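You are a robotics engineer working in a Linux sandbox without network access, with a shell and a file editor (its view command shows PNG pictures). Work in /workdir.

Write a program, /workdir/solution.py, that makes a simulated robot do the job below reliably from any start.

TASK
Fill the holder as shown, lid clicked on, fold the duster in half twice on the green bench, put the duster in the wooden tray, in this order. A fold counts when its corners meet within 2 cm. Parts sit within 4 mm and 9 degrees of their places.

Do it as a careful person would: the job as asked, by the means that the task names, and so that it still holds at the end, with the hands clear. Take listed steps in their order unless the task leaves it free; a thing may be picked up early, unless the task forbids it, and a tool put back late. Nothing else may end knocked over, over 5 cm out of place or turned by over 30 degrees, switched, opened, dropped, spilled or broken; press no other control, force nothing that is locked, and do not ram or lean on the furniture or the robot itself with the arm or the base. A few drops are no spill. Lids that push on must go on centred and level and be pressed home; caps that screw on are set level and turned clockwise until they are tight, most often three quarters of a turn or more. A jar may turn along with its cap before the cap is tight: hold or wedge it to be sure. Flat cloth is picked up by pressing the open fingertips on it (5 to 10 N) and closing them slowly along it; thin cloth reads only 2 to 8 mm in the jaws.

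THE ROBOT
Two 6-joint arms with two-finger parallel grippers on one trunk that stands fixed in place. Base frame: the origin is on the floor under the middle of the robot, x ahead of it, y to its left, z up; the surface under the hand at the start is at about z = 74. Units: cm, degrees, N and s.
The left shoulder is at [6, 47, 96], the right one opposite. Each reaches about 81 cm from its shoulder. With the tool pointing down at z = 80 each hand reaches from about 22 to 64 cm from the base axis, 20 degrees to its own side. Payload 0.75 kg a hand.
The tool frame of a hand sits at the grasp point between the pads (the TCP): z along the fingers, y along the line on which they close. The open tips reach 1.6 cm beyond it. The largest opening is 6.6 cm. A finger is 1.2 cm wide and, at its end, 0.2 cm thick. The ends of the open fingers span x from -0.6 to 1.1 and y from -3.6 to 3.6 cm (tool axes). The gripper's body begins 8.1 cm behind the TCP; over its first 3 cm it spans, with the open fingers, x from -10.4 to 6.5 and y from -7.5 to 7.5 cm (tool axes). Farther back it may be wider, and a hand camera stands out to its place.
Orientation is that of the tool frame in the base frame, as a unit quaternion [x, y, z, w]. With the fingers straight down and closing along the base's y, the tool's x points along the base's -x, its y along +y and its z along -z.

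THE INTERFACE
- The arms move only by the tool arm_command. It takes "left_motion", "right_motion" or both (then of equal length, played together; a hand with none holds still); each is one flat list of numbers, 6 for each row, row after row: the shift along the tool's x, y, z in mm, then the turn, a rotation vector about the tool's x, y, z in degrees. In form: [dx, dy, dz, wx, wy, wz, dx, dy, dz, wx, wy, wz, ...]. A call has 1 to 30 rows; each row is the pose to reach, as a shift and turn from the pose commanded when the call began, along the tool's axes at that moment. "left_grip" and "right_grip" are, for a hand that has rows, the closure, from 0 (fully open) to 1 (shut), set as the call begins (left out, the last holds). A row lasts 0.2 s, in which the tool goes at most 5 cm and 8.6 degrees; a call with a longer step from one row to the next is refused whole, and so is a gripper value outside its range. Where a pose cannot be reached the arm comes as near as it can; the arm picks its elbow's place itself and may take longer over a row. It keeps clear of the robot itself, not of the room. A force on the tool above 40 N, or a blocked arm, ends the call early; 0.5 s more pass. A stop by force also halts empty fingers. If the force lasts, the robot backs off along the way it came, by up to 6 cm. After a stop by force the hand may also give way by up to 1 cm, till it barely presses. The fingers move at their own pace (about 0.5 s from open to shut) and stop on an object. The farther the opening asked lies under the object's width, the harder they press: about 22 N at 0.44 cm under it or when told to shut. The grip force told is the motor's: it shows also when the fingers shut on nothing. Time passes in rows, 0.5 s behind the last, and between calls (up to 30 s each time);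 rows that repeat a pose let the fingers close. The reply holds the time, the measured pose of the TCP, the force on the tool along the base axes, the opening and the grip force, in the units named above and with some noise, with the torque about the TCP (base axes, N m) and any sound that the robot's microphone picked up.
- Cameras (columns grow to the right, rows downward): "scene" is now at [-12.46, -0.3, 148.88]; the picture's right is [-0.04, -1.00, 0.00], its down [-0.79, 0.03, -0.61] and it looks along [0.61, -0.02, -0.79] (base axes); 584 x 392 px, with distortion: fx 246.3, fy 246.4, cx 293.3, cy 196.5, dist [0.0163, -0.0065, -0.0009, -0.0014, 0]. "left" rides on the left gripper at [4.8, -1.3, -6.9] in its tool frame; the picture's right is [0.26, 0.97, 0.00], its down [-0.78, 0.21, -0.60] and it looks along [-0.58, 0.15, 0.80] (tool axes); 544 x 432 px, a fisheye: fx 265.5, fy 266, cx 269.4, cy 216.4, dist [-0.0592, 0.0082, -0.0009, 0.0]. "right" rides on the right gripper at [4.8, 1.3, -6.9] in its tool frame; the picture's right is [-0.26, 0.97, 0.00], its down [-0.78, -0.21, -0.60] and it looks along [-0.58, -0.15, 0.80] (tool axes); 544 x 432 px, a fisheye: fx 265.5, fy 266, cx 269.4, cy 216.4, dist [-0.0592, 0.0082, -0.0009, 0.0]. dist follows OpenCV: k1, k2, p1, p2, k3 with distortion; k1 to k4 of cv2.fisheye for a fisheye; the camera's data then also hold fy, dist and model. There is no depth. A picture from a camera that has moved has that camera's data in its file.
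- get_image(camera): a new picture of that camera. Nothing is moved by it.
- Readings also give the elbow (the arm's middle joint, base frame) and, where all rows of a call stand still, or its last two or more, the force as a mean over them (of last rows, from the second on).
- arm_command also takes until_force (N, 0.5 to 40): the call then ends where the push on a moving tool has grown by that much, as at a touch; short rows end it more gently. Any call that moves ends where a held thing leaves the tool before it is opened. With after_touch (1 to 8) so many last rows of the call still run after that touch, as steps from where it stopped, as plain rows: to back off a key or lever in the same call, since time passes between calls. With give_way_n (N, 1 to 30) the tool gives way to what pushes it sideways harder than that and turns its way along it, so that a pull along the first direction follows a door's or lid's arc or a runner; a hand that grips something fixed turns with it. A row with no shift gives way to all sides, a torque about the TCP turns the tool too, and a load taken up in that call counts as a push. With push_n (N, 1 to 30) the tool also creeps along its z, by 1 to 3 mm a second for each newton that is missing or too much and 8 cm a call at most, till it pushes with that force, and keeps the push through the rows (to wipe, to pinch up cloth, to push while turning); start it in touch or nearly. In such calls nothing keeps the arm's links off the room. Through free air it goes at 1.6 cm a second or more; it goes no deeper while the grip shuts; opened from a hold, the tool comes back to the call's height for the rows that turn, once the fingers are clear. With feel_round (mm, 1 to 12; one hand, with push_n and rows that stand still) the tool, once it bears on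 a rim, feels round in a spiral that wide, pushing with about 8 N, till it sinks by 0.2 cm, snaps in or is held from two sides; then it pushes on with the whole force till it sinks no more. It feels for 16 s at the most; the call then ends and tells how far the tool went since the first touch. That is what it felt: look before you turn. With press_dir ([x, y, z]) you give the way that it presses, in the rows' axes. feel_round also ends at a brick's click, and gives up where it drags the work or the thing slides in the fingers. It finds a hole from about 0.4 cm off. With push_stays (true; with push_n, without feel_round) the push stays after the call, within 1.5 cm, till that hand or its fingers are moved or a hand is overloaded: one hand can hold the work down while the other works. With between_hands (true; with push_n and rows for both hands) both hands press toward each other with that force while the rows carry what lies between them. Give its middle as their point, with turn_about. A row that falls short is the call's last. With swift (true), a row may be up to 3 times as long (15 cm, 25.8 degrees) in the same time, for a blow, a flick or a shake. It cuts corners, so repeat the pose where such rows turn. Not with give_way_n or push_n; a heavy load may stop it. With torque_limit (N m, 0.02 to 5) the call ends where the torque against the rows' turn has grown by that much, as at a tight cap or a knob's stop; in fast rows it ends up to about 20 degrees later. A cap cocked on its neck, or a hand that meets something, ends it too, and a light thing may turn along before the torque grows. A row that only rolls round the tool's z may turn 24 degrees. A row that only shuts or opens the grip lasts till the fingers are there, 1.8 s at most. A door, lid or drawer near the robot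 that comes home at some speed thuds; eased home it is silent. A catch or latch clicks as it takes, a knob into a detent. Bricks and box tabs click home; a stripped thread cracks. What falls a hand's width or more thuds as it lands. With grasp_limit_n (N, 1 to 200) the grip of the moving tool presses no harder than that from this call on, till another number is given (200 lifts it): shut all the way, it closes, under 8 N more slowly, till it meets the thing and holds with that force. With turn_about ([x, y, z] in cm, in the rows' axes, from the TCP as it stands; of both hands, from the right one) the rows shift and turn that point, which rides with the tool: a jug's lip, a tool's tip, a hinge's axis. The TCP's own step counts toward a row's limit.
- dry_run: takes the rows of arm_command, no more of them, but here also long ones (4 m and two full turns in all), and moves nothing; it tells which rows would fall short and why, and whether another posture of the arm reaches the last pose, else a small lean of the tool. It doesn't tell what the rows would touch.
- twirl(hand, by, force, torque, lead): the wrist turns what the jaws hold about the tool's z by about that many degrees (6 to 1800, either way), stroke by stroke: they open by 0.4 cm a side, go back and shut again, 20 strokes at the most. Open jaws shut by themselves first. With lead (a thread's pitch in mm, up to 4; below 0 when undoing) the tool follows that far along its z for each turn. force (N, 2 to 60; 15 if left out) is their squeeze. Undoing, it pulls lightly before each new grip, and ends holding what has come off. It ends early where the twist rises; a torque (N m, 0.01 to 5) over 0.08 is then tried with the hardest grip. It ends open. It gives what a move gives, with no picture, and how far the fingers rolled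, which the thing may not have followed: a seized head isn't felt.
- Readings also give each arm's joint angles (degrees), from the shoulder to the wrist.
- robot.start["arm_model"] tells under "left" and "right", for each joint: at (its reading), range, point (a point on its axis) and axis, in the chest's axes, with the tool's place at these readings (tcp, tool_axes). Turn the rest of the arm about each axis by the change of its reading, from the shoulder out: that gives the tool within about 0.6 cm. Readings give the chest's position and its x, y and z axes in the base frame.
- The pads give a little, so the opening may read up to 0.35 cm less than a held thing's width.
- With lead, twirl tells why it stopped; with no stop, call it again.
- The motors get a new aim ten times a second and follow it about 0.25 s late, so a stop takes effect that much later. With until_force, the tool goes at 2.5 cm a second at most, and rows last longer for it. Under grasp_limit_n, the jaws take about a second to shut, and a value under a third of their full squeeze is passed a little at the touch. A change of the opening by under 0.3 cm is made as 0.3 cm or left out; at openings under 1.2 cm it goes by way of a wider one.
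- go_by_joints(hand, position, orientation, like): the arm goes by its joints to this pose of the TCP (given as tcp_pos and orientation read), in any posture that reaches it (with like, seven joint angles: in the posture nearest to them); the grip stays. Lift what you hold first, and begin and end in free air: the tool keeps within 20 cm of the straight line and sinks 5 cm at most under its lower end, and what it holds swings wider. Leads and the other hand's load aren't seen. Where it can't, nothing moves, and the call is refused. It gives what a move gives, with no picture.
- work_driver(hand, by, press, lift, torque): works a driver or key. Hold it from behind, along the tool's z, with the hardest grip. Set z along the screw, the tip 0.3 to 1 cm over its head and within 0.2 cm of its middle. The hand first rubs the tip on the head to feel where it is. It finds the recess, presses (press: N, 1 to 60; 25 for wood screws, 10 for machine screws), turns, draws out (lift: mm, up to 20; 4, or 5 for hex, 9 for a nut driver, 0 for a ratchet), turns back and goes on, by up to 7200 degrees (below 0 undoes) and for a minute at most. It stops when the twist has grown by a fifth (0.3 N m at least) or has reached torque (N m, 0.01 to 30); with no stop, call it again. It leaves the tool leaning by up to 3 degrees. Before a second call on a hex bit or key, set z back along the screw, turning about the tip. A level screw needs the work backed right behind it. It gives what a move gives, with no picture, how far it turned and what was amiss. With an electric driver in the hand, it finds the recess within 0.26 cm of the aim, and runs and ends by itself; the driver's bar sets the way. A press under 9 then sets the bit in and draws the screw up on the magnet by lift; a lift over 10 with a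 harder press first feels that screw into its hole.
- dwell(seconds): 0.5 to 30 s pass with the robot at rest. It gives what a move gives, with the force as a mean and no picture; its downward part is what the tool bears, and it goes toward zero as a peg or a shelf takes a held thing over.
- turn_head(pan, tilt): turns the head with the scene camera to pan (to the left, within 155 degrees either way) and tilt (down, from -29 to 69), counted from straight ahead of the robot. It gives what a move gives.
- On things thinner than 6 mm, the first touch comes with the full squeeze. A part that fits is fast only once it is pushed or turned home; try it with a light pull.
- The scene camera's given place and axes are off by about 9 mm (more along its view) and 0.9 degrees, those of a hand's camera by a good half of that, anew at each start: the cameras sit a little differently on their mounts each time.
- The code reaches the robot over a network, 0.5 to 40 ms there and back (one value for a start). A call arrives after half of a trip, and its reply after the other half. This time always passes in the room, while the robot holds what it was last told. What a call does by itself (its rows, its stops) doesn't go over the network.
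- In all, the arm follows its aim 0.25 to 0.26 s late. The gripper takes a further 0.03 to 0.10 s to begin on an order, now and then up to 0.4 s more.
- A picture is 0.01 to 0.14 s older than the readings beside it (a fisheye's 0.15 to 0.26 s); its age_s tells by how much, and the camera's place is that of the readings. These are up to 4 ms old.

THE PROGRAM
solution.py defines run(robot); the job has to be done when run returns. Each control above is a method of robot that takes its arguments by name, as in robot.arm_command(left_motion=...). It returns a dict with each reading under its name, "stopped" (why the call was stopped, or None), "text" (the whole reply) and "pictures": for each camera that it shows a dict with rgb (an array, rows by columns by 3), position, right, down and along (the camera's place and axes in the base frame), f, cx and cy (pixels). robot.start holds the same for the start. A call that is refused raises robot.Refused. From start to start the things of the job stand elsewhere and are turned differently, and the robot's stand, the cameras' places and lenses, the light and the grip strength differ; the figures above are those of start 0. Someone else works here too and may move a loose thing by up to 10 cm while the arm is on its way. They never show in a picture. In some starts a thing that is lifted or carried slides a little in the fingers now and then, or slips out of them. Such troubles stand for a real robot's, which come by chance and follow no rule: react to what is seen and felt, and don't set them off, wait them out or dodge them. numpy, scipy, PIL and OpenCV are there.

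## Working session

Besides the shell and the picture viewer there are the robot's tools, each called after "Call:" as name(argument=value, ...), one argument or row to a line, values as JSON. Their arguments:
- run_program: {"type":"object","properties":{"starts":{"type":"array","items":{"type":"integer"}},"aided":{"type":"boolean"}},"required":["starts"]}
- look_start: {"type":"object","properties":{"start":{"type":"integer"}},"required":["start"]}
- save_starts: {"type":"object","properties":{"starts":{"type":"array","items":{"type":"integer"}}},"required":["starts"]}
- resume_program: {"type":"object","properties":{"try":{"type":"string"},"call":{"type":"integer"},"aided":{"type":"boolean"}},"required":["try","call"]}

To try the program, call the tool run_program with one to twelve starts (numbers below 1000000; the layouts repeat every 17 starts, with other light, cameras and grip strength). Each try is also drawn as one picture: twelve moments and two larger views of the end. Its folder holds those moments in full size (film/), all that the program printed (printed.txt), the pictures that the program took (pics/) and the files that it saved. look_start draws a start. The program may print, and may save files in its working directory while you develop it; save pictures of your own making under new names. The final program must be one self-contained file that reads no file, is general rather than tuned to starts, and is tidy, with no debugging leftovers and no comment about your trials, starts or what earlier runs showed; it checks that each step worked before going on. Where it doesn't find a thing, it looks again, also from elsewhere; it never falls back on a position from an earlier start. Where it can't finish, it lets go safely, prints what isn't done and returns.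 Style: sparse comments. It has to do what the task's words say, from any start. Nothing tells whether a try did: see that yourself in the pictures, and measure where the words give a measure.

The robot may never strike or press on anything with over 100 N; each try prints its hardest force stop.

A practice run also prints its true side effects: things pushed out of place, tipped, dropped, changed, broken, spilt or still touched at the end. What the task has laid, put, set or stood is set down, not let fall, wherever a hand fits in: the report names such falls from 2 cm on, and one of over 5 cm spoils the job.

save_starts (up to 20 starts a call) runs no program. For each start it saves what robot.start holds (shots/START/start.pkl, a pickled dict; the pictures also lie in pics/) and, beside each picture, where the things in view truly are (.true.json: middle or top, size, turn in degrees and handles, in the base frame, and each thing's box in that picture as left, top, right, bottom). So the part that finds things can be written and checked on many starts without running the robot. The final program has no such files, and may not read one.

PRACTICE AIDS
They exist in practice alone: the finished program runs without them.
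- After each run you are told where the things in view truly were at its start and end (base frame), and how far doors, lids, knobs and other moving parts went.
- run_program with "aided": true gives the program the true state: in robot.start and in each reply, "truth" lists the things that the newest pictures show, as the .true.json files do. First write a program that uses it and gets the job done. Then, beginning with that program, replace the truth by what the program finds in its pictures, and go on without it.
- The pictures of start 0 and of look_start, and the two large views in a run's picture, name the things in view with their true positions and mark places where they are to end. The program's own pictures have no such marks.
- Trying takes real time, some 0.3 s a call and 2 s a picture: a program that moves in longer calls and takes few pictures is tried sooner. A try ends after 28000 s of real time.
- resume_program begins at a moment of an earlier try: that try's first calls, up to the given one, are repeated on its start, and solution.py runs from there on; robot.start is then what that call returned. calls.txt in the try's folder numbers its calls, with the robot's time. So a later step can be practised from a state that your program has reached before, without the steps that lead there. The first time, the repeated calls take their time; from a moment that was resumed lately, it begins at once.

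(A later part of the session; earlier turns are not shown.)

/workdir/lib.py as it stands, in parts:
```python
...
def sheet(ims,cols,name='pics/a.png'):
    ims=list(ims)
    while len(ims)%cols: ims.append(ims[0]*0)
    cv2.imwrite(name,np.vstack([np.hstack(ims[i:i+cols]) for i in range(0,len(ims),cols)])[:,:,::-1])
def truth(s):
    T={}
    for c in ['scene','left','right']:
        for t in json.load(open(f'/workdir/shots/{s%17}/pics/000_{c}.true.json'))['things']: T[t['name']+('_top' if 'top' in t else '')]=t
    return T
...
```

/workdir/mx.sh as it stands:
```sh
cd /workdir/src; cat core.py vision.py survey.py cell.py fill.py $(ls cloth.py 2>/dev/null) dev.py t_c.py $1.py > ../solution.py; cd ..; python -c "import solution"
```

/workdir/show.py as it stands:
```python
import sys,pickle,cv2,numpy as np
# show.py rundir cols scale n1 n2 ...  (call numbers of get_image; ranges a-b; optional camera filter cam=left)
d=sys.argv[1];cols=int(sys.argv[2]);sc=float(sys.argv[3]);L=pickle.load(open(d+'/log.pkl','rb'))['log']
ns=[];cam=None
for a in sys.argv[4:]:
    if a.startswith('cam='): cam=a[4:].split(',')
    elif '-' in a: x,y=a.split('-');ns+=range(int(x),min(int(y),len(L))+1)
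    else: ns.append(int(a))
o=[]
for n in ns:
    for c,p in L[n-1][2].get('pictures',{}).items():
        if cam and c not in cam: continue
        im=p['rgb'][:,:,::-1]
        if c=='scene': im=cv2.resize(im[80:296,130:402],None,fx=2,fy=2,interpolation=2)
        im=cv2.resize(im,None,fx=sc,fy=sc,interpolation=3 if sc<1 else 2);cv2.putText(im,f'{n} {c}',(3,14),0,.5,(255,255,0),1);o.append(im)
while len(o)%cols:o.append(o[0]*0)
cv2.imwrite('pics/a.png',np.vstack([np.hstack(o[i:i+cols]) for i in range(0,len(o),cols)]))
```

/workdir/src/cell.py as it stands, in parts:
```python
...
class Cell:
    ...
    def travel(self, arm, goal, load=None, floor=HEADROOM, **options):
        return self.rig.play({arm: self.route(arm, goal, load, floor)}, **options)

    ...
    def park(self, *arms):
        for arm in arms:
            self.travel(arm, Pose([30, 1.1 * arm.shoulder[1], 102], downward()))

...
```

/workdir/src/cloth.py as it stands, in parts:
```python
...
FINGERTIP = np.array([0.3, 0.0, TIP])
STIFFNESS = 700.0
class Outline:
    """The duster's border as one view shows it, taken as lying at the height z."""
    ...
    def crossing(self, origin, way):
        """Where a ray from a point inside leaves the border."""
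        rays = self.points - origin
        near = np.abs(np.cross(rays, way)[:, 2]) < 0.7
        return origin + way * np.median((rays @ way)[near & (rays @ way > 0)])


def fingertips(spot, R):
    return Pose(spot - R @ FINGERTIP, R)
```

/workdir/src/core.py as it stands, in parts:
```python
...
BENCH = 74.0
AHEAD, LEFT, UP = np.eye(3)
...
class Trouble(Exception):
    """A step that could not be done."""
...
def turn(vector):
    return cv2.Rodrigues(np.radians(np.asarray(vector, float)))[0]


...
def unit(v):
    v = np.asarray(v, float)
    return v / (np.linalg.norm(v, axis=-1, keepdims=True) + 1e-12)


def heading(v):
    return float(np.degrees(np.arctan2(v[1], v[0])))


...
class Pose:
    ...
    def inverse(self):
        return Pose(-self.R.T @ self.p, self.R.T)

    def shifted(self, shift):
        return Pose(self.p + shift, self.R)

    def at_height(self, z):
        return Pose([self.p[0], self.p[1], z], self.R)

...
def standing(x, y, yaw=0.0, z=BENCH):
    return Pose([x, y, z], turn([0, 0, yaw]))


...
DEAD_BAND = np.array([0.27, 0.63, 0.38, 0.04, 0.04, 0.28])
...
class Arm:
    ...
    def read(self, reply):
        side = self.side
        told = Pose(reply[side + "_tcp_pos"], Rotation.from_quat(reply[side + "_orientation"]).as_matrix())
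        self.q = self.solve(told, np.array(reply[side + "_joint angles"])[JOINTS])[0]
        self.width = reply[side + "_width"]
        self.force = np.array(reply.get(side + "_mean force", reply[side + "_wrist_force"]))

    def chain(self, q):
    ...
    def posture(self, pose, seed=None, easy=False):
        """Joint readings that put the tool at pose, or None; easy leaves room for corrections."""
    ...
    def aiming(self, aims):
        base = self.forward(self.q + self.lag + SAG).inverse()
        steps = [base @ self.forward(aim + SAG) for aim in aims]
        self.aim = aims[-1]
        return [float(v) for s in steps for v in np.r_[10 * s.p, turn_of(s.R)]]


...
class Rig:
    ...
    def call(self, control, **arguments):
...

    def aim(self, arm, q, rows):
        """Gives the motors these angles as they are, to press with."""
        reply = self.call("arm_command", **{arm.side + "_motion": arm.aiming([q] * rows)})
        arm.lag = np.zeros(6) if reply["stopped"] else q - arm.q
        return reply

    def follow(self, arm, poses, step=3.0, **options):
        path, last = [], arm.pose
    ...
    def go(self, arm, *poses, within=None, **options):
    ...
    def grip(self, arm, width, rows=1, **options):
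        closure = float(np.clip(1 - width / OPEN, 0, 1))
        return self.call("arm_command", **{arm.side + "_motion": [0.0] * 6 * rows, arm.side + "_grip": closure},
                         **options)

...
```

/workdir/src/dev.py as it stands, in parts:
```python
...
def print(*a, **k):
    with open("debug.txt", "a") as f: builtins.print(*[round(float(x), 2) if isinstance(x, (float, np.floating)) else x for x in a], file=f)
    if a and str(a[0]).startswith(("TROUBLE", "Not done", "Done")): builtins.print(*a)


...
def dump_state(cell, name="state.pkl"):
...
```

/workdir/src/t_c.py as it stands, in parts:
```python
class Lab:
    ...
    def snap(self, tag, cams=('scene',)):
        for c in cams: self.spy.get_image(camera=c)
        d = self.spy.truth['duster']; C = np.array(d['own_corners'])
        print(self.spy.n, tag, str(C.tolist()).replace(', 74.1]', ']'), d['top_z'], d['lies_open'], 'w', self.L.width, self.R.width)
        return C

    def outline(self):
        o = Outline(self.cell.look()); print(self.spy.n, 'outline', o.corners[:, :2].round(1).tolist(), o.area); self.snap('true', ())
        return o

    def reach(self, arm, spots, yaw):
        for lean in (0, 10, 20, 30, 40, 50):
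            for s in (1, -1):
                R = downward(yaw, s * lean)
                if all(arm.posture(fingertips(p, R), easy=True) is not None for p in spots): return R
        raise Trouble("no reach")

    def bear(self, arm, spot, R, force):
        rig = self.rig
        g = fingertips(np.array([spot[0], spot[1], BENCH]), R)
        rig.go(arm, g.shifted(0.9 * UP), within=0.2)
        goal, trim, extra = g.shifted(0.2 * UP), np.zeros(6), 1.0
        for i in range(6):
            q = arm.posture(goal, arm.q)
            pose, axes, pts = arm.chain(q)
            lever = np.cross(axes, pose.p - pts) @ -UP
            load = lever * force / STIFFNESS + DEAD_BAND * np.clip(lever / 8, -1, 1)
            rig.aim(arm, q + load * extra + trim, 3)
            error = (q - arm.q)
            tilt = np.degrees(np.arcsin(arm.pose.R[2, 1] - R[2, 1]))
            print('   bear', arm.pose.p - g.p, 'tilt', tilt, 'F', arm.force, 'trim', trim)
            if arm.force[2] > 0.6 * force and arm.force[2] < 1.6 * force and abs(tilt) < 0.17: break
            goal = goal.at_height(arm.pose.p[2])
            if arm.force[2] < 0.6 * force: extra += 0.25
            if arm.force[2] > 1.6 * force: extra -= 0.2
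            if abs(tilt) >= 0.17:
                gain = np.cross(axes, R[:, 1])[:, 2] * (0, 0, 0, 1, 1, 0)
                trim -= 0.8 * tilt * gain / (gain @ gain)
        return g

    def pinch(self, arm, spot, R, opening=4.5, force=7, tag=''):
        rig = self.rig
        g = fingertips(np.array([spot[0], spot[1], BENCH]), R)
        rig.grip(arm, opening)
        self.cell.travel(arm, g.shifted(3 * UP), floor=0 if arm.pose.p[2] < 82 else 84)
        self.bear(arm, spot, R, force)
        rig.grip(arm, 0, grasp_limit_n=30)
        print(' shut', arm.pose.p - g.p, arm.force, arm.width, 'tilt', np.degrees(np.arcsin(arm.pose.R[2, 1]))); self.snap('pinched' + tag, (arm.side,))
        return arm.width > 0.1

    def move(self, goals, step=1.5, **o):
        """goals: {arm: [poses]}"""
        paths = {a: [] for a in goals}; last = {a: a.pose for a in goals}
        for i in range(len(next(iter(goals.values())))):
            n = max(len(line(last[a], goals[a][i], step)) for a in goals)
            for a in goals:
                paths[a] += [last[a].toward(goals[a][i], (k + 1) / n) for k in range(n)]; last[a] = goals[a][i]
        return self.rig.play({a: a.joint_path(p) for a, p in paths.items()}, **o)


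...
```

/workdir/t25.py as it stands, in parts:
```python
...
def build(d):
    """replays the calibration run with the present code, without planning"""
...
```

View /workdir/pics/a.png

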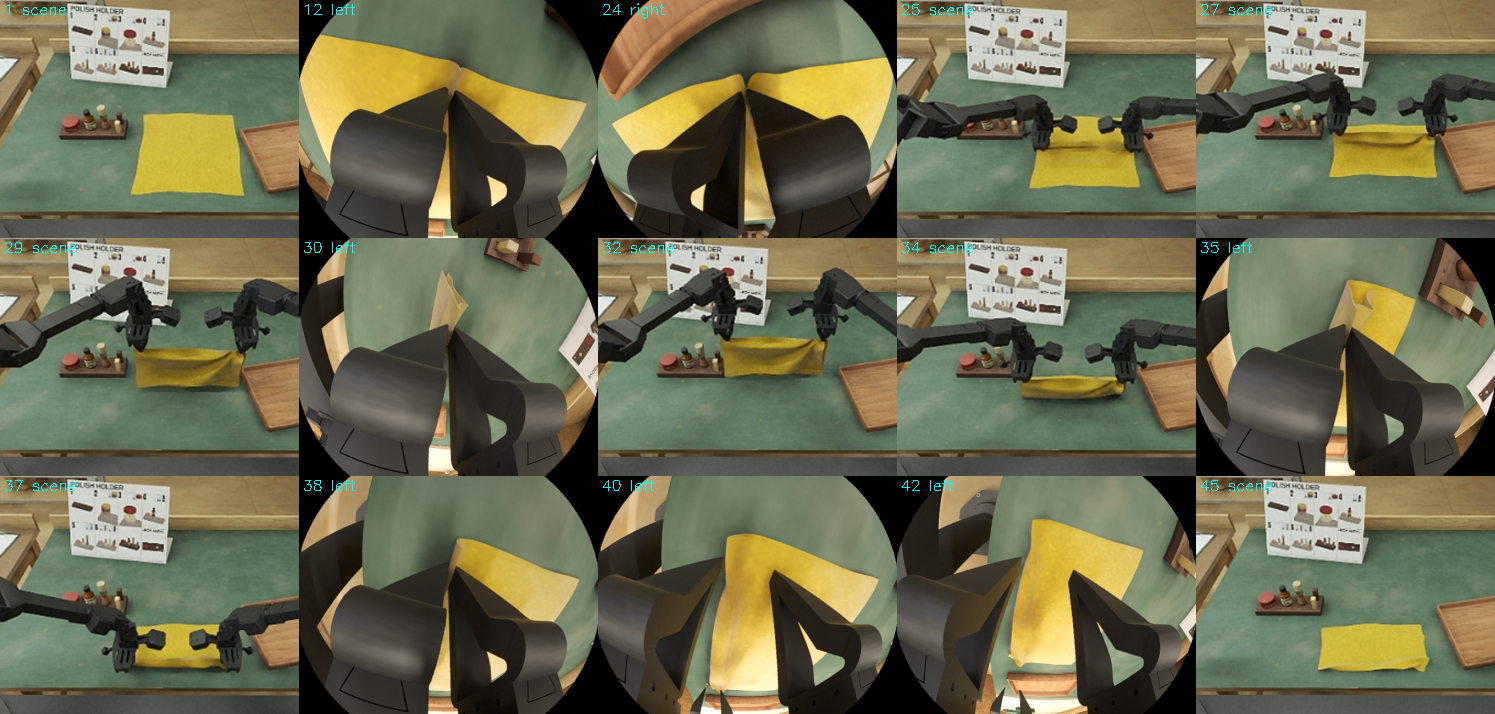

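```bash
cd /workdir; python - <<'E'
s=open('src/t_c.py').read()
a=s.index("    def bear(");b=s.index("    def move(")
s=s[:a]+'''    def bear(self, arm, spot, R, force):
        rig = self.rig
        g = fingertips(np.array([spot[0], spot[1], BENCH]), R)
        rig.go(arm, g.shifted(1.2 * UP), within=0.2)
        goal, trim, extra = g.shifted(0.2 * UP), np.zeros(6), 1.0
        for i in range(6):
            q = arm.posture(goal, arm.q)
            pose, axes, pts = arm.chain(q)
            lever = np.cross(axes, pose.p - pts) @ -UP
            load = lever * force / STIFFNESS + DEAD_BAND * np.clip(lever / 8, -1, 1)
            lifted = arm.posture(goal.shifted(0.3 * UP), q) - DEAD_BAND * np.clip(lever / 8, -1, 1)
            rig.aim(arm, [lifted + trim] * (2 if i else 0) + [q + load * extra * s + trim for s in (0.5, 0.8, 1, 1, 1)])
            tilt = np.degrees(np.arcsin(arm.pose.R[2, 1] - R[2, 1]))
            print('   bear', arm.pose.p - g.p, 'tilt', tilt, 'F', arm.force, 'trim', trim[3:5])
            if arm.force[2] > 0.6 * force and arm.force[2] < 1.6 * force and abs(tilt) < 0.2: break
            goal = goal.at_height(arm.pose.p[2])
            if arm.force[2] < 0.6 * force: extra += 0.2
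            if arm.force[2] > 1.6 * force: extra -= 0.2
            gain = np.cross(axes, R[:, 1])[:, 2] * (0, 0, 0, 1, 1, 0)
            trim -= 0.8 * tilt * gain / (gain @ gain)
        return g

    def pinch(self, grips, opening=4.5, force=7, tag='', limit=30):
        rig = self.rig
        for arm, spot, R in grips:
            g = fingertips(np.array([spot[0], spot[1], BENCH]), R)
            rig.grip(arm, opening)
            self.cell.travel(arm, g.shifted(3 * UP), floor=0 if arm.pose.p[2] < 82 else 84)
            self.bear(arm, spot, R, force)
        arms = [g[0] for g in grips]
        self.snap('borne', [a.side for a in arms])
        rig.call('arm_command', grasp_limit_n=limit, **{a.side + '_motion': [0.] * 6 for a in arms}, **{a.side + '_grip': 1.0 for a in arms})
        for arm in arms: print(' shut', arm.pose(FINGERTIP), arm.force, arm.width, 'tilt', np.degrees(np.arcsin(arm.pose.R[2, 1])))
        self.snap('pinched' + tag, [a.side for a in arms])
        return all(arm.width > 0.1 for arm in arms)

'''+s[b:]
open('src/t_c.py','w').write(s)
s=open('src/core.py').read()
s=s.replace('''    def aim(self, arm, q, rows):''','''    def aim(self, arm, aims):''').replace("arm.aiming([q] * rows)","arm.aiming(aims)").replace("else q - arm.q\n        return reply\n\n    def follow","else arm.aim - arm.q\n        return reply\n\n    def follow")
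open('src/core.py','w').write(s)
E
cat > src/e5.py <<'E'


def fold1(lab, L, R, rig, cy=-2):
    o = lab.outline(); C = o.corners
    ml, mr = (C[0] + C[3]) / 2, (C[1] + C[2]) / 2
    u = unit(ml - mr); yaw = heading(u); mid = (ml + mr) / 2
    pl, pr = o.crossing(mid, u) - 2.2 * u, o.crossing(mid, -u) + 2.2 * u
    half = np.linalg.norm(pl - pr) / 2
    ends = lambda x, z, s: np.array([x, cy + s * half, BENCH + z])
    RL = lab.reach(L, [pl, pl + 18 * UP, ends(52, 17, 1), ends(32, 0, 1)], yaw - 180); RR = lab.reach(R, [pr, pr + 18 * UP, ends(52, 17, -1), ends(32, 0, -1)], yaw)
    print(RL[:, 2], RR[:, 2], pl, pr)
    if not lab.pinch([(L, pl, RL), (R, pr, RR)]): raise Trouble('no pinch')
    lab.move({a: [a.pose.shifted(18 * UP)] for a in (L, R)}); lab.snap('up18')
    back = turn([0, 0, 90 - yaw])
    def to(*pts): lab.move({L: [fingertips(ends(x, z, 1), back @ RL) for x, z in pts], R: [fingertips(ends(x, z, -1), back @ RR) for x, z in pts]})
    to((52, 17), (50, 15), (42, 9), (31, 1.0)); lab.snap('laid', ())
    rig.call('arm_command', left_motion=[0.] * 6, right_motion=[0.] * 6, left_grip=0.5, right_grip=0.5)
    lab.move({a: [a.pose.shifted(8 * UP)] for a in (L, R)})
    lab.cell.park(L, R)


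def fold2(lab, L, R, rig):
    o = lab.outline(); C = o.corners
    mn, mf = (C[0] + C[1]) / 2, (C[2] + C[3]) / 2
    u = unit(mf - mn); yaw = heading(u); mid = (mn + mf) / 2
    p = (o.crossing(mid, u) + o.crossing(mid, -u)) / 2
    P = lambda y, z: np.array([p[0] - 1, p[1] + y, BENCH + z])
    Rm = lab.reach(R, [p, P(0, 18)], yaw); print(p, Rm[:, 2])
    if not lab.pinch([(R, p, Rm)]): raise Trouble('no pinch')
    def to(*pts): lab.move({R: [fingertips(P(y, z), Rm) for y, z in pts]})
    to((0, 8)); lab.snap('up8', ('scene', 'right'))
    to((0, 18)); lab.snap('up18', ('scene', 'right'))
    to((-3, 15), (-10, 9)); lab.snap('half', ('scene',))
    to((-18, 1.2)); lab.snap('laid', ('scene',))
    rig.grip(R, 3.3); lab.move({R: [R.pose.shifted(8 * UP)]}); lab.snap('clear', ('right',))
    lab.cell.park(R); lab.outline()


def exp(lab, L, R, rig):
    fold1(lab, L, R, rig)
    dump_state(lab.cell, 'f1.pkl')
    fold2(lab, L, R, rig)
    dump_state(lab.cell, 'f2.pkl')
E
sh mx.sh e5
```

```text
(no output)
```

Call:
resume_program(
  try="runs/018_start14",
  call=249,
  aided=true,
)

```text
start 14: the program ran to its end; ended at 510 s after 53 calls; force stops 0; side effects: none; picture: runs/026_start14/film.png
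truly, at the start (base frame, cm): polish tin middle [42.9, 17.9, 76.1], turned -173.0 degrees; lemon oil bottle middle [39.8, 43.7, 78.7], turned 147.0 degrees; round wax brush middle [44.9, 34.7, 79.6], turned -68.0 degrees; pale filler stick middle [45.1, 24.0, 77.1], turned -115.0 degrees; dark filler stick middle [28.2, 32.2, 77.1], turned -125.0 degrees; red lid middle [37.4, 34.0, 74.6], turned -174.0 degrees; duster middle [47.0, -3.1, 74.0], its own corners [[29.7, 14.9, 74.1], [29.4, -19.5, 74.1], [63.5, -20.3, 74.1], [63.8, 14.0, 74.1]], 100% lying open; green bench top [65.0, -3.0, 74.0], turned -90.0 degrees; wooden tray top [44.2, -36.3, 74.5], turned -78.0 degrees
truly, at the end (base frame, cm): polish tin middle [55.1, 38.6, 77.1], turned -123.0 degrees; lemon oil bottle middle [55.1, 31.8, 79.7], turned -164.0 degrees; round wax brush middle [55.0, 26.5, 80.6], turned -23.0 degrees; pale filler stick middle [53.0, 21.6, 78.1], turned -91.0 degrees; dark filler stick middle [57.2, 21.6, 78.1], turned -91.0 degrees; red lid middle [55.1, 38.6, 78.8], turned -138.0 degrees; duster middle [36.2, -12.9, 75.2], its own corners [[44.9, -6.9, 74.2], [37.9, -7.7, 74.9], [39.8, -5.9, 74.1], [44.4, -3.6, 74.1]], 25% lying open; green bench top [65.0, -3.0, 74.0], turned -90.0 degrees; wooden tray top [44.2, -36.3, 74.5], turned -78.0 degrees; wooden tray middle [44.2, -36.3, 75.5], turned -78.0 degrees
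state f1.pkl 26
state f2.pkl 53
```

```bash
cd /workdir; cat runs/026_start14/debug.txt | cut -c1-200; python show.py runs/026_start14 5 0.55 1-125
```

```text
1 outline [[30.0, 14.0], [29.0, -19.5], [62.8, -21.0], [63.5, 12.5]] 1153.66
1 true [[29.7, 14.9], [29.4, -19.5], [63.5, -20.3], [63.8, 14.0]] 74.2 1.0 w 2.2 6.59
[ 0.  0. -1.] [ 0.  0. -1.] [46.69 10.8  74.  ] [ 45.91 -19.06  74.  ]
   bear [-0.05  0.09  0.15] tilt -0.2 F [-0.82  0.29  5.84] trim [0. 0.]
   bear [-0.01 -0.07  0.15] tilt 0.05 F [0.33 0.12 8.71] trim [0. 0.]
15 borne [[29.7, 14.9], [29.4, -19.5], [63.5, -20.3], [63.7, 14.0]] 74.2 1.0 w 4.5 4.5
 shut [46.6  10.87 74.15] [-0.67  0.04  5.39] 0.21 tilt -0.37
 shut [ 45.89 -19.03  74.15] [0.57 1.   8.66] 0.23 tilt -0.2
18 pinched [[31.6, 14.2], [33.7, -20.1], [61.1, -20.3], [61.3, 14.1]] 76.0 0.87 w 0.21 0.23
20 up18 [[44.9, 14.1, 77.2], [43.5, -19.9, 79.2], [45.6, -20.1, 77.2], [46.2, 14.1, 77.1]] 93.5 0.12 w 0.21 0.23
21 laid [[45.4, 15.5], [42.2, -18.8], [46.3, -18.3], [46.1, 16.1, 74.2]] 76.7 0.5 w 0.21 0.23
27 outline [[31.8, 14.2], [28.5, -18.0], [45.5, -19.0], [46.2, 14.5]] 582.91
27 true [[45.4, 15.5], [42.3, -18.8], [46.3, -18.3], [46.1, 16.1, 74.2]] 75.6 0.56 w 3.31 3.33
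[38.12 -2.07 74.  ] [ 0.  0. -1.]
   bear [-0.07  0.01  0.28] tilt 0.05 F [-0.86 -1.17  8.05] trim [0. 0.]
35 borne [[45.4, 15.5], [42.3, -18.8], [46.3, -18.3], [46.1, 16.1, 74.2]] 75.6 0.56 w 3.31 4.52
 shut [38.04 -2.09 74.28] [-1.3  -1.2   6.47] 0.86 tilt -0.18
37 pinched [[44.2, 14.3], [41.5, -17.5], [45.4, -16.9], [44.8, 14.9, 74.2]] 77.5 0.49 w 3.31 0.86
40 up8 [[45.1, 10.2], [41.1, -13.6], [44.9, -12.6], [45.9, 10.5, 74.2]] 83.5 0.38 w 3.31 0.3
43 up18 [[44.7, -0.9, 76.3], [37.4, -5.6, 75.6], [41.4, -3.7, 75.3], [43.3, 1.1, 75.3]] 93.6 0.1 w 3.31 0.3
45 half [[44.1, -3.5], [37.3, -6.8], [41.9, -4.5], [42.3, 1.7]] 85.9 0.18 w 3.31 0.3
47 laid [[44.9, -6.9], [38.0, -7.8, 74.9], [39.8, -6.0], [44.4, -3.6]] 77.6 0.23 w 3.31 0.3
50 clear [[44.9, -6.9, 74.2], [37.9, -7.7, 74.9], [39.8, -5.9], [44.4, -3.6]] 77.4 0.25 w 3.31 3.31
52 outline [[29.2, -6.0], [28.8, -21.5], [43.5, -21.0], [44.2, -5.2]] 246.25
52 true [[44.9, -6.9, 74.2], [37.9, -7.7, 74.9], [39.8, -5.9], [44.4, -3.6]] 77.4 0.25 w 3.31 3.31
```

View /workdir/pics/a.png

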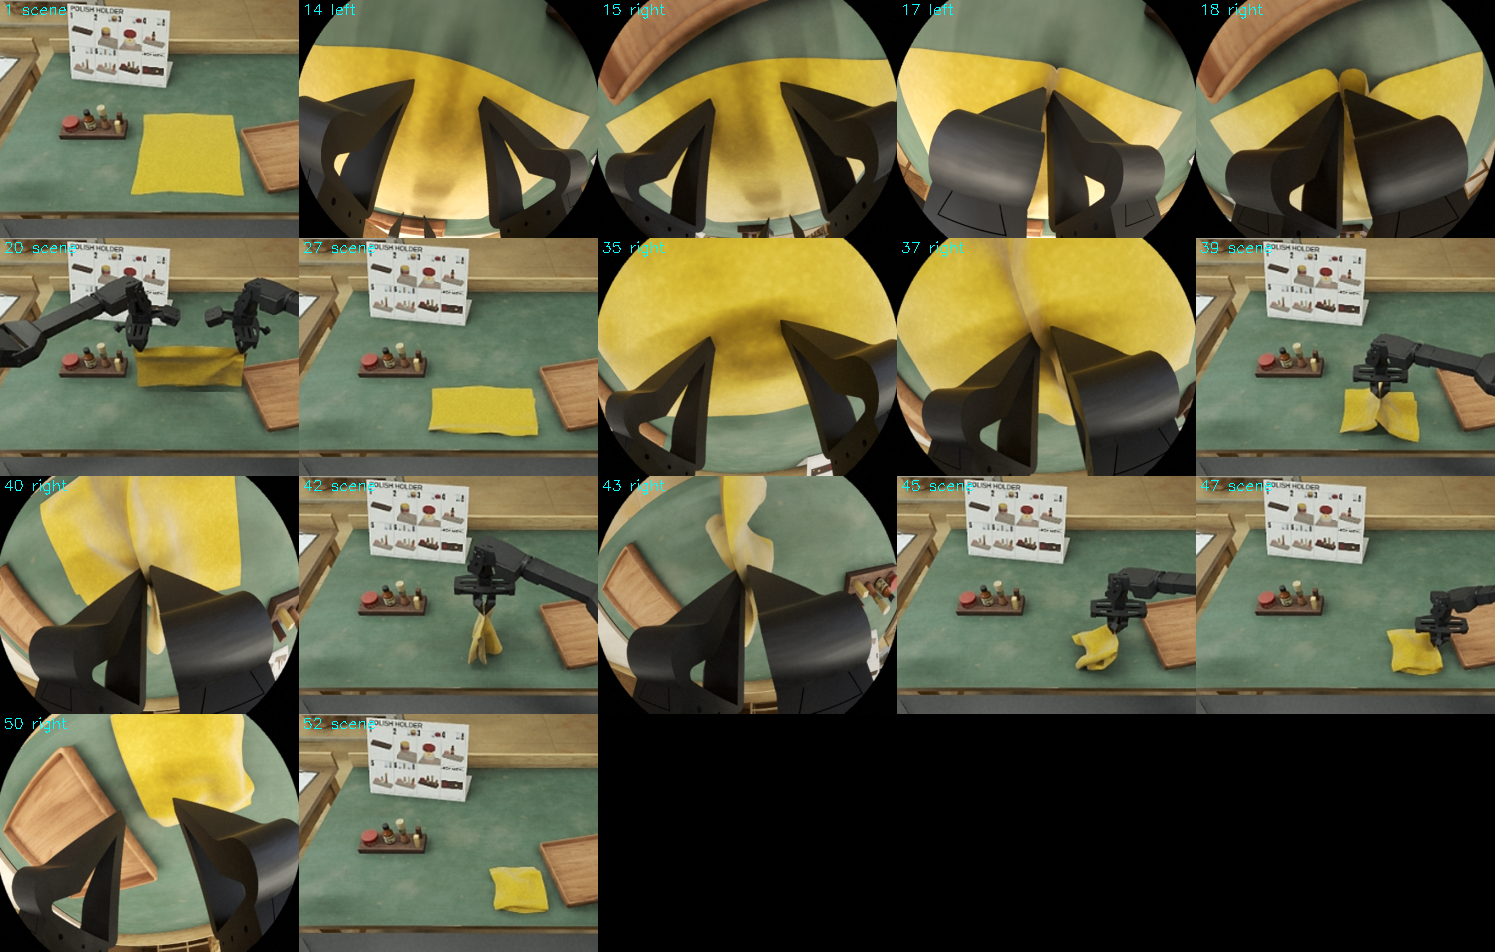

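```bash
cd /workdir; cat > t27.py <<'E'
from t25 import *
d='runs/024_start18'; cell,views,head,sup=build(d)
T=truth(18); C=np.array(T['duster']['own_corners'])
L=pickle.load(open('runs/026_start14/log.pkl','rb'))['log']
ims=[cv2.resize(L[n-1][2]['pictures'][c]['rgb'][y:y+180,x:x+225],None,fx=2.4,fy=2.4,interpolation=2) for n,c,x,y in ((17,'left',170,40),(18,'right',160,40),(43,'right',150,0))]
allp=[]
im=np.full((432,540,3),255,np.uint8)
for s,col in ((18,(255,0,0)),(21,(0,150,0)),(25,(0,0,255))):
    if s!=18: cell,views,head,sup=build(f'runs/024_start{s}')
    C=np.array(truth(s)['duster']['own_corners']); o=Outline(head)
    F=standing(*C.mean(0)[:2],heading(C[3]+C[2]-C[0]-C[1])).inverse()
    p=F(o.points+(C.mean(0)-o.corners.mean(0)))
    cv2.polylines(im,[np.c_[270-p[:,1]*11,216-p[:,0]*11].astype(np.int32)],True,col,1)
    for c in F(C): cv2.circle(im,(int(270-c[1]*11),int(216-c[0]*11)),3,(0,0,0),-1)
builtins.print(F(C))
cv2.rectangle(im,(270-189,216-189),(270+189,216+189),(180,180,180),1)
sheet(ims+[im],2)
E
python t27.py
```

```text
[[-17.45  17.15   0.1 ]
 [-16.69 -17.15   0.1 ]
 [ 17.44 -17.1    0.1 ]
 [ 16.69  17.1    0.1 ]]
```

View /workdir/pics/a.png

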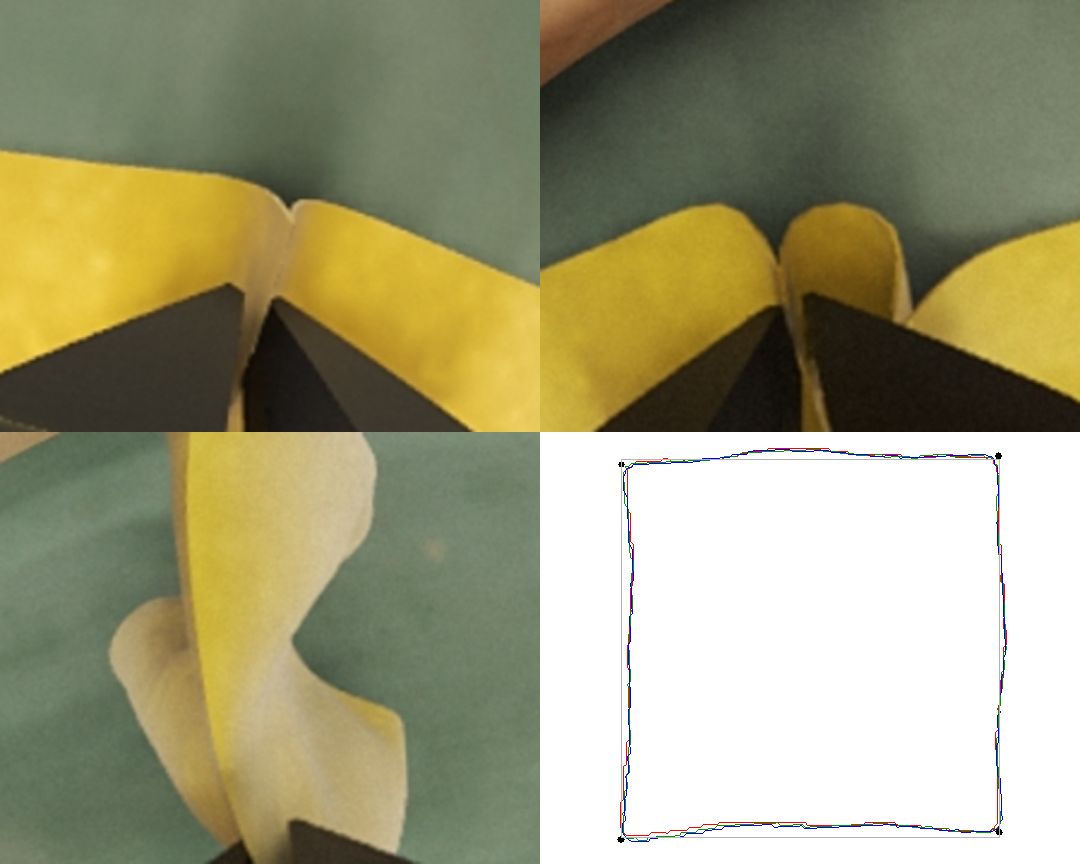

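```bash
cd /workdir && ls && ls src runs | head -80 && wc -l src/*.py
```

```text
anchor.py
ba.py
camlib.py
colstat.py
crops.py
errfit.py
fric.py
grip.py
kin.py
lib.py
mk.sh
mont.py
mx.sh
pics
prof.py
runs
shots
show.py
solution.py
src
start0
states
t1.py
t10.py
t11.py
t12.py
t13.py
t14.py
t15.py
t16.py
t17.py
t18.py
t19.py
t2.py
t20.py
t21.py
t22.py
t23.py
t24.py
t25.py
t26.py
t27.py
t3.py
t4.py
t5.py
t6.py
t7.py
t8.py
t9.py
tab.py
tri.py
runs:
002_start1
003_start0
004_start0
004_start14
004_start9
005_start14
006_start14
007_start0
007_start9
008_start0
009_start0
010_start0
011_start0
012_start12
012_start3
013_start0
013_start3
014_start6
015_start1
015_start12
015_start3
015_start5
016_start0
016_start12
016_start5
016_start7
017_start0
017_start12
017_start7
018_start14
018_start2
018_start22
018_start3
019_start14
020_start14
021_start14
022_start14
023_start14
024_start18
024_start19
024_start21
024_start23
024_start25
024_start26
024_start27
024_start28
024_start30
024_start31
024_start32
024_start33
025_start14
026_start14

src:
cell.py
cloth.py
core.py
dev.py
e1.py
e2.py
e3.py
e4.py
e5.py
fill.py
survey.py
t_c.py
t_cal.py
t_cloth1.py
t_fill.py
t_hand.py
t_model.py
t_mot.py
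vision.py
  216 src/cell.py
   42 src/cloth.py
  265 src/core.py
   72 src/dev.py
   25 src/e1.py
   23 src/e2.py
   24 src/e3.py
   24 src/e4.py
   43 src/e5.py
  288 src/fill.py
  101 src/survey.py
   77 src/t_c.py
   21 src/t_cal.py
   40 src/t_cloth1.py
   16 src/t_fill.py
   17 src/t_hand.py
   24 src/t_model.py
   22 src/t_mot.py
  522 src/vision.py
 1862 total
```

```bash
cd /workdir && cat src/core.py
```

```text
"""Fills the polish holder, folds the duster twice and lays it in the tray (cm, degrees, N)."""
import cv2
import numpy as np
from scipy.spatial.transform import Rotation

BENCH = 74.0
AHEAD, LEFT, UP = np.eye(3)
OPEN = 6.6
TIP = 1.65


class Trouble(Exception):
    """A step that could not be done."""


class Setback(Trouble):
    """A step that went wrong and is worth another try."""


# ---------------------------------------------------------------- geometry

def turn(vector):
    return cv2.Rodrigues(np.radians(np.asarray(vector, float)))[0]


def turn_of(matrix):
    return Rotation.from_matrix(matrix).as_rotvec(degrees=True)


def unit(v):
    v = np.asarray(v, float)
    return v / (np.linalg.norm(v, axis=-1, keepdims=True) + 1e-12)


def heading(v):
    return float(np.degrees(np.arctan2(v[1], v[0])))


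def wrap(angle, period=360.0):
    return (angle + period / 2) % period - period / 2


class Pose:
    def __init__(self, p=(0, 0, 0), R=None):
        self.p = np.array(p, float)
        self.R = np.eye(3) if R is None else np.array(R, float)

    def __matmul__(self, other):
        return Pose(self(other.p), self.R @ other.R)

    def __call__(self, points):
        return np.asarray(points, float) @ self.R.T + self.p

    def inverse(self):
        return Pose(-self.R.T @ self.p, self.R.T)

    def shifted(self, shift):
        return Pose(self.p + shift, self.R)

    def at_height(self, z):
        return Pose([self.p[0], self.p[1], z], self.R)

    def nudged(self, x):
        return Pose(self.p + x[:3], turn(x[3:6]) @ self.R)

    def toward(self, other, share):
        spin = turn_of(other.R @ self.R.T)
        return Pose(self.p + share * (other.p - self.p), turn(share * spin) @ self.R)

    def gap(self, other):
        return np.linalg.norm(other.p - self.p), np.linalg.norm(turn_of(other.R @ self.R.T))


def standing(x, y, yaw=0.0, z=BENCH):
    return Pose([x, y, z], turn([0, 0, yaw]))


def downward(yaw=0.0, lean=0.0):
    """Tool axes with the fingers down, the camera facing yaw and the tips swung that way by lean."""
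    return turn([0, 0, yaw]) @ turn([0, -lean, 0]) @ np.diag([-1.0, 1.0, -1.0])


def line(a, b, step=3.0):
    far, spin = a.gap(b)
    n = int(max(1, np.ceil(far / step), np.ceil(spin / 5.5)))
    return [a.toward(b, (i + 1) / n) for i in range(n)]


# ---------------------------------------------------------------- arms

JOINTS = [0, 1, 3, 4, 5, 6]
DEAD_BAND = np.array([0.27, 0.63, 0.38, 0.04, 0.04, 0.28])
SAG = np.array([0.0, -0.27, 0.0, 0.0, 0.0, 0.0])


class Arm:
    """Kinematics of one arm, with the joint and camera offsets that calibration finds."""

    def __init__(self, start, side):
        model = start["arm_model"][side]
        chest = Pose(start["chest position"], np.array(start["chest axes"]).T)
        self.side = side
        self.zero = np.array(model["at"])[JOINTS]
        self.limits = np.array(model["range"])[JOINTS]
        self.points = chest(np.array(model["point"])[JOINTS])
        self.axes = unit(np.array(model["axis"])[JOINTS] @ chest.R.T)
        tool_axes = Rotation.from_matrix(np.array(model["tool_axes"]).T).as_matrix()
        self.tool = chest @ Pose(model["tcp"], tool_axes)
        self.shoulder = self.points[1]
        self.offsets = np.zeros(6)
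        self.lag = np.zeros(6)
        self.read(start)
        self.mount = self.forward(self.q).inverse() @ camera_pose(start["pictures"][side])
        self.eye = self.mount

    def read(self, reply):
        side = self.side
        told = Pose(reply[side + "_tcp_pos"], Rotation.from_quat(reply[side + "_orientation"]).as_matrix())
        self.q = self.solve(told, np.array(reply[side + "_joint angles"])[JOINTS])[0]
        self.width = reply[side + "_width"]
        self.force = np.array(reply.get(side + "_mean force", reply[side + "_wrist_force"]))

    def chain(self, q):
        frame, axes, points = Pose(), [], []
        for axis, point, angle in zip(self.axes, self.points, q - self.zero):
            axes.append(frame.R @ axis)
            points.append(frame(point))
            R = turn(axis * angle)
            frame = frame @ Pose(point - R @ point, R)
        return frame @ self.tool, np.array(axes), np.array(points)

    def forward(self, q):
        return self.chain(q)[0]

    def solve(self, goal, q):
        q = np.array(q, float)
        for _ in range(40):
            pose, axes, points = self.chain(q)
            J = np.c_[np.cross(axes, pose.p - points), 10 * axes].T
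            error = np.r_[goal.p - pose.p, 10 * np.radians(turn_of(goal.R @ pose.R.T))]
            if np.abs(error).max() < 2e-3:
                return q, True
            step = np.degrees(np.linalg.solve(J.T @ J + 0.02 * np.eye(6), J.T @ error))
            q += step * min(1.0, 20.0 / np.abs(step).max())
        return q, False

    @property
    def pose(self):
        return self.forward(self.q + self.offsets)

    def posture(self, pose, seed=None, easy=False):
        """Joint readings that put the tool at pose, or None; easy leaves room for corrections."""
        if seed is None:
            waist = heading(pose.p - self.shoulder) - heading(self.tool.p - self.shoulder)
            seed = np.array([self.zero[0] + waist * self.axes[0][2], 25, 85, 0, 70, 0.0])
            seed[5] = wrap(turn_of(self.forward(seed).R.T @ pose.R)[2] * (self.axes[5] @ self.tool.R[:, 2]))
        q, found = self.solve(pose, seed + self.offsets)
        q = q - self.offsets
        spare = np.array([8, 4, 8, 12, 12, 12]) if easy else 1.5
        inside = (q > self.limits[:, 0] + spare).all() and (q < self.limits[:, 1] - spare).all()
        return q if found and inside and q[2] > (26 if easy else 9) and q[4] > (18 if easy else 8) else None

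    def joint_path(self, poses, q=None):
        path, q = [], self.q if q is None else q
        for pose in poses:
            q = self.posture(pose, q)
            if q is None:
                raise Trouble(f"the {self.side} hand can't reach {pose.p.round(1)}")
            path.append(q)
        return path

    def rows(self, path, settle):
        """Rows that lead each joint by its dead band, so that the tool itself follows the path."""
        last, lead, aims = self.q, np.zeros(6), []
        for q in path:
            lead = np.where(np.abs(q - last) > 0.02, np.sign(q - last) * DEAD_BAND, lead)
            aims.append(q + lead)
            last = q
        if settle:
            aims += [aims[-1], aims[-1], last]
        return self.aiming(aims)

    def aiming(self, aims):
        base = self.forward(self.q + self.lag + SAG).inverse()
        steps = [base @ self.forward(aim + SAG) for aim in aims]
        self.aim = aims[-1]
        return [float(v) for s in steps for v in np.r_[10 * s.p, turn_of(s.R)]]


def camera_pose(picture):
    axes = np.array([picture["right"], picture["down"], picture["along"]]).T
    return Pose(picture["position"], Rotation.from_matrix(axes).as_matrix())


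class Rig:
    def __init__(self, robot):
        self.robot = robot
        self.left, self.right = Arm(robot.start, "left"), Arm(robot.start, "right")
        self.arms = (self.left, self.right)
        self.heard = ""

    def call(self, control, **arguments):
        try:
            reply = getattr(self.robot, control)(**arguments)
        except self.robot.Refused as refusal:
            raise Trouble(f"{control} was refused: {refusal}")
        for arm in self.arms:
            arm.read(reply)
        self.heard += str(reply.get("heard") or "")
        return reply

    def play(self, paths, settle=True, pressing=False, **options):
        """Runs joint paths of equal length; pressing keeps what the arms fell short as their lag."""
        count = len(next(iter(paths.values())))
        for first in range(0, count, 26):
            final = first + 26 >= count
            motions = {arm.side + "_motion": arm.rows(path[first:first + 26], settle and final)
                       for arm, path in paths.items()}
            before = {arm: arm.q for arm in paths}
            reply = self.call("arm_command", **motions, **options)
            for arm, path in paths.items():
                if reply["stopped"]:
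                    arm.lag = np.clip(arm.q - before[arm], -DEAD_BAND, DEAD_BAND)
                elif pressing or not (settle and final):
                    arm.lag = arm.aim - arm.q
                else:
                    arm.lag = np.clip(0.4 * (arm.aim - arm.q), -0.2, 0.2)
            if reply["stopped"]:
                break
        return reply

    def aim(self, arm, aims):
        """Gives the motors these angles as they are, to press with."""
        reply = self.call("arm_command", **{arm.side + "_motion": arm.aiming(aims)})
        arm.lag = np.zeros(6) if reply["stopped"] else arm.aim - arm.q
        return reply

    def follow(self, arm, poses, step=3.0, **options):
        path, last = [], arm.pose
        for pose in poses:
            path += line(last, pose, step)
            last = pose
        return self.play({arm: arm.joint_path(path)}, **options)

    def go(self, arm, *poses, within=None, **options):
        before = arm.force
        reply = self.follow(arm, poses, **options)
        for _ in range(4 if within else 0):
            far, spin = arm.pose.gap(poses[-1])
            if reply["stopped"] or far + spin / 8 < within or np.linalg.norm(arm.force - before) > 8:
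                break
            reply = self.follow(arm, poses[-1:])
        return reply

    def grip(self, arm, width, rows=1, **options):
        closure = float(np.clip(1 - width / OPEN, 0, 1))
        return self.call("arm_command", **{arm.side + "_motion": [0.0] * 6 * rows, arm.side + "_grip": closure},
                         **options)

    def push(self, arm, force, rows, **options):
        """Bears straight down with that force while the rows stand still."""
        down = [float(v) for v in -UP @ arm.pose.R]
        reply = self.call("arm_command", **{arm.side + "_motion": [0.0] * 6 * rows}, push_n=force, press_dir=down, **options)
        arm.lag = np.zeros(6)
        return reply
```

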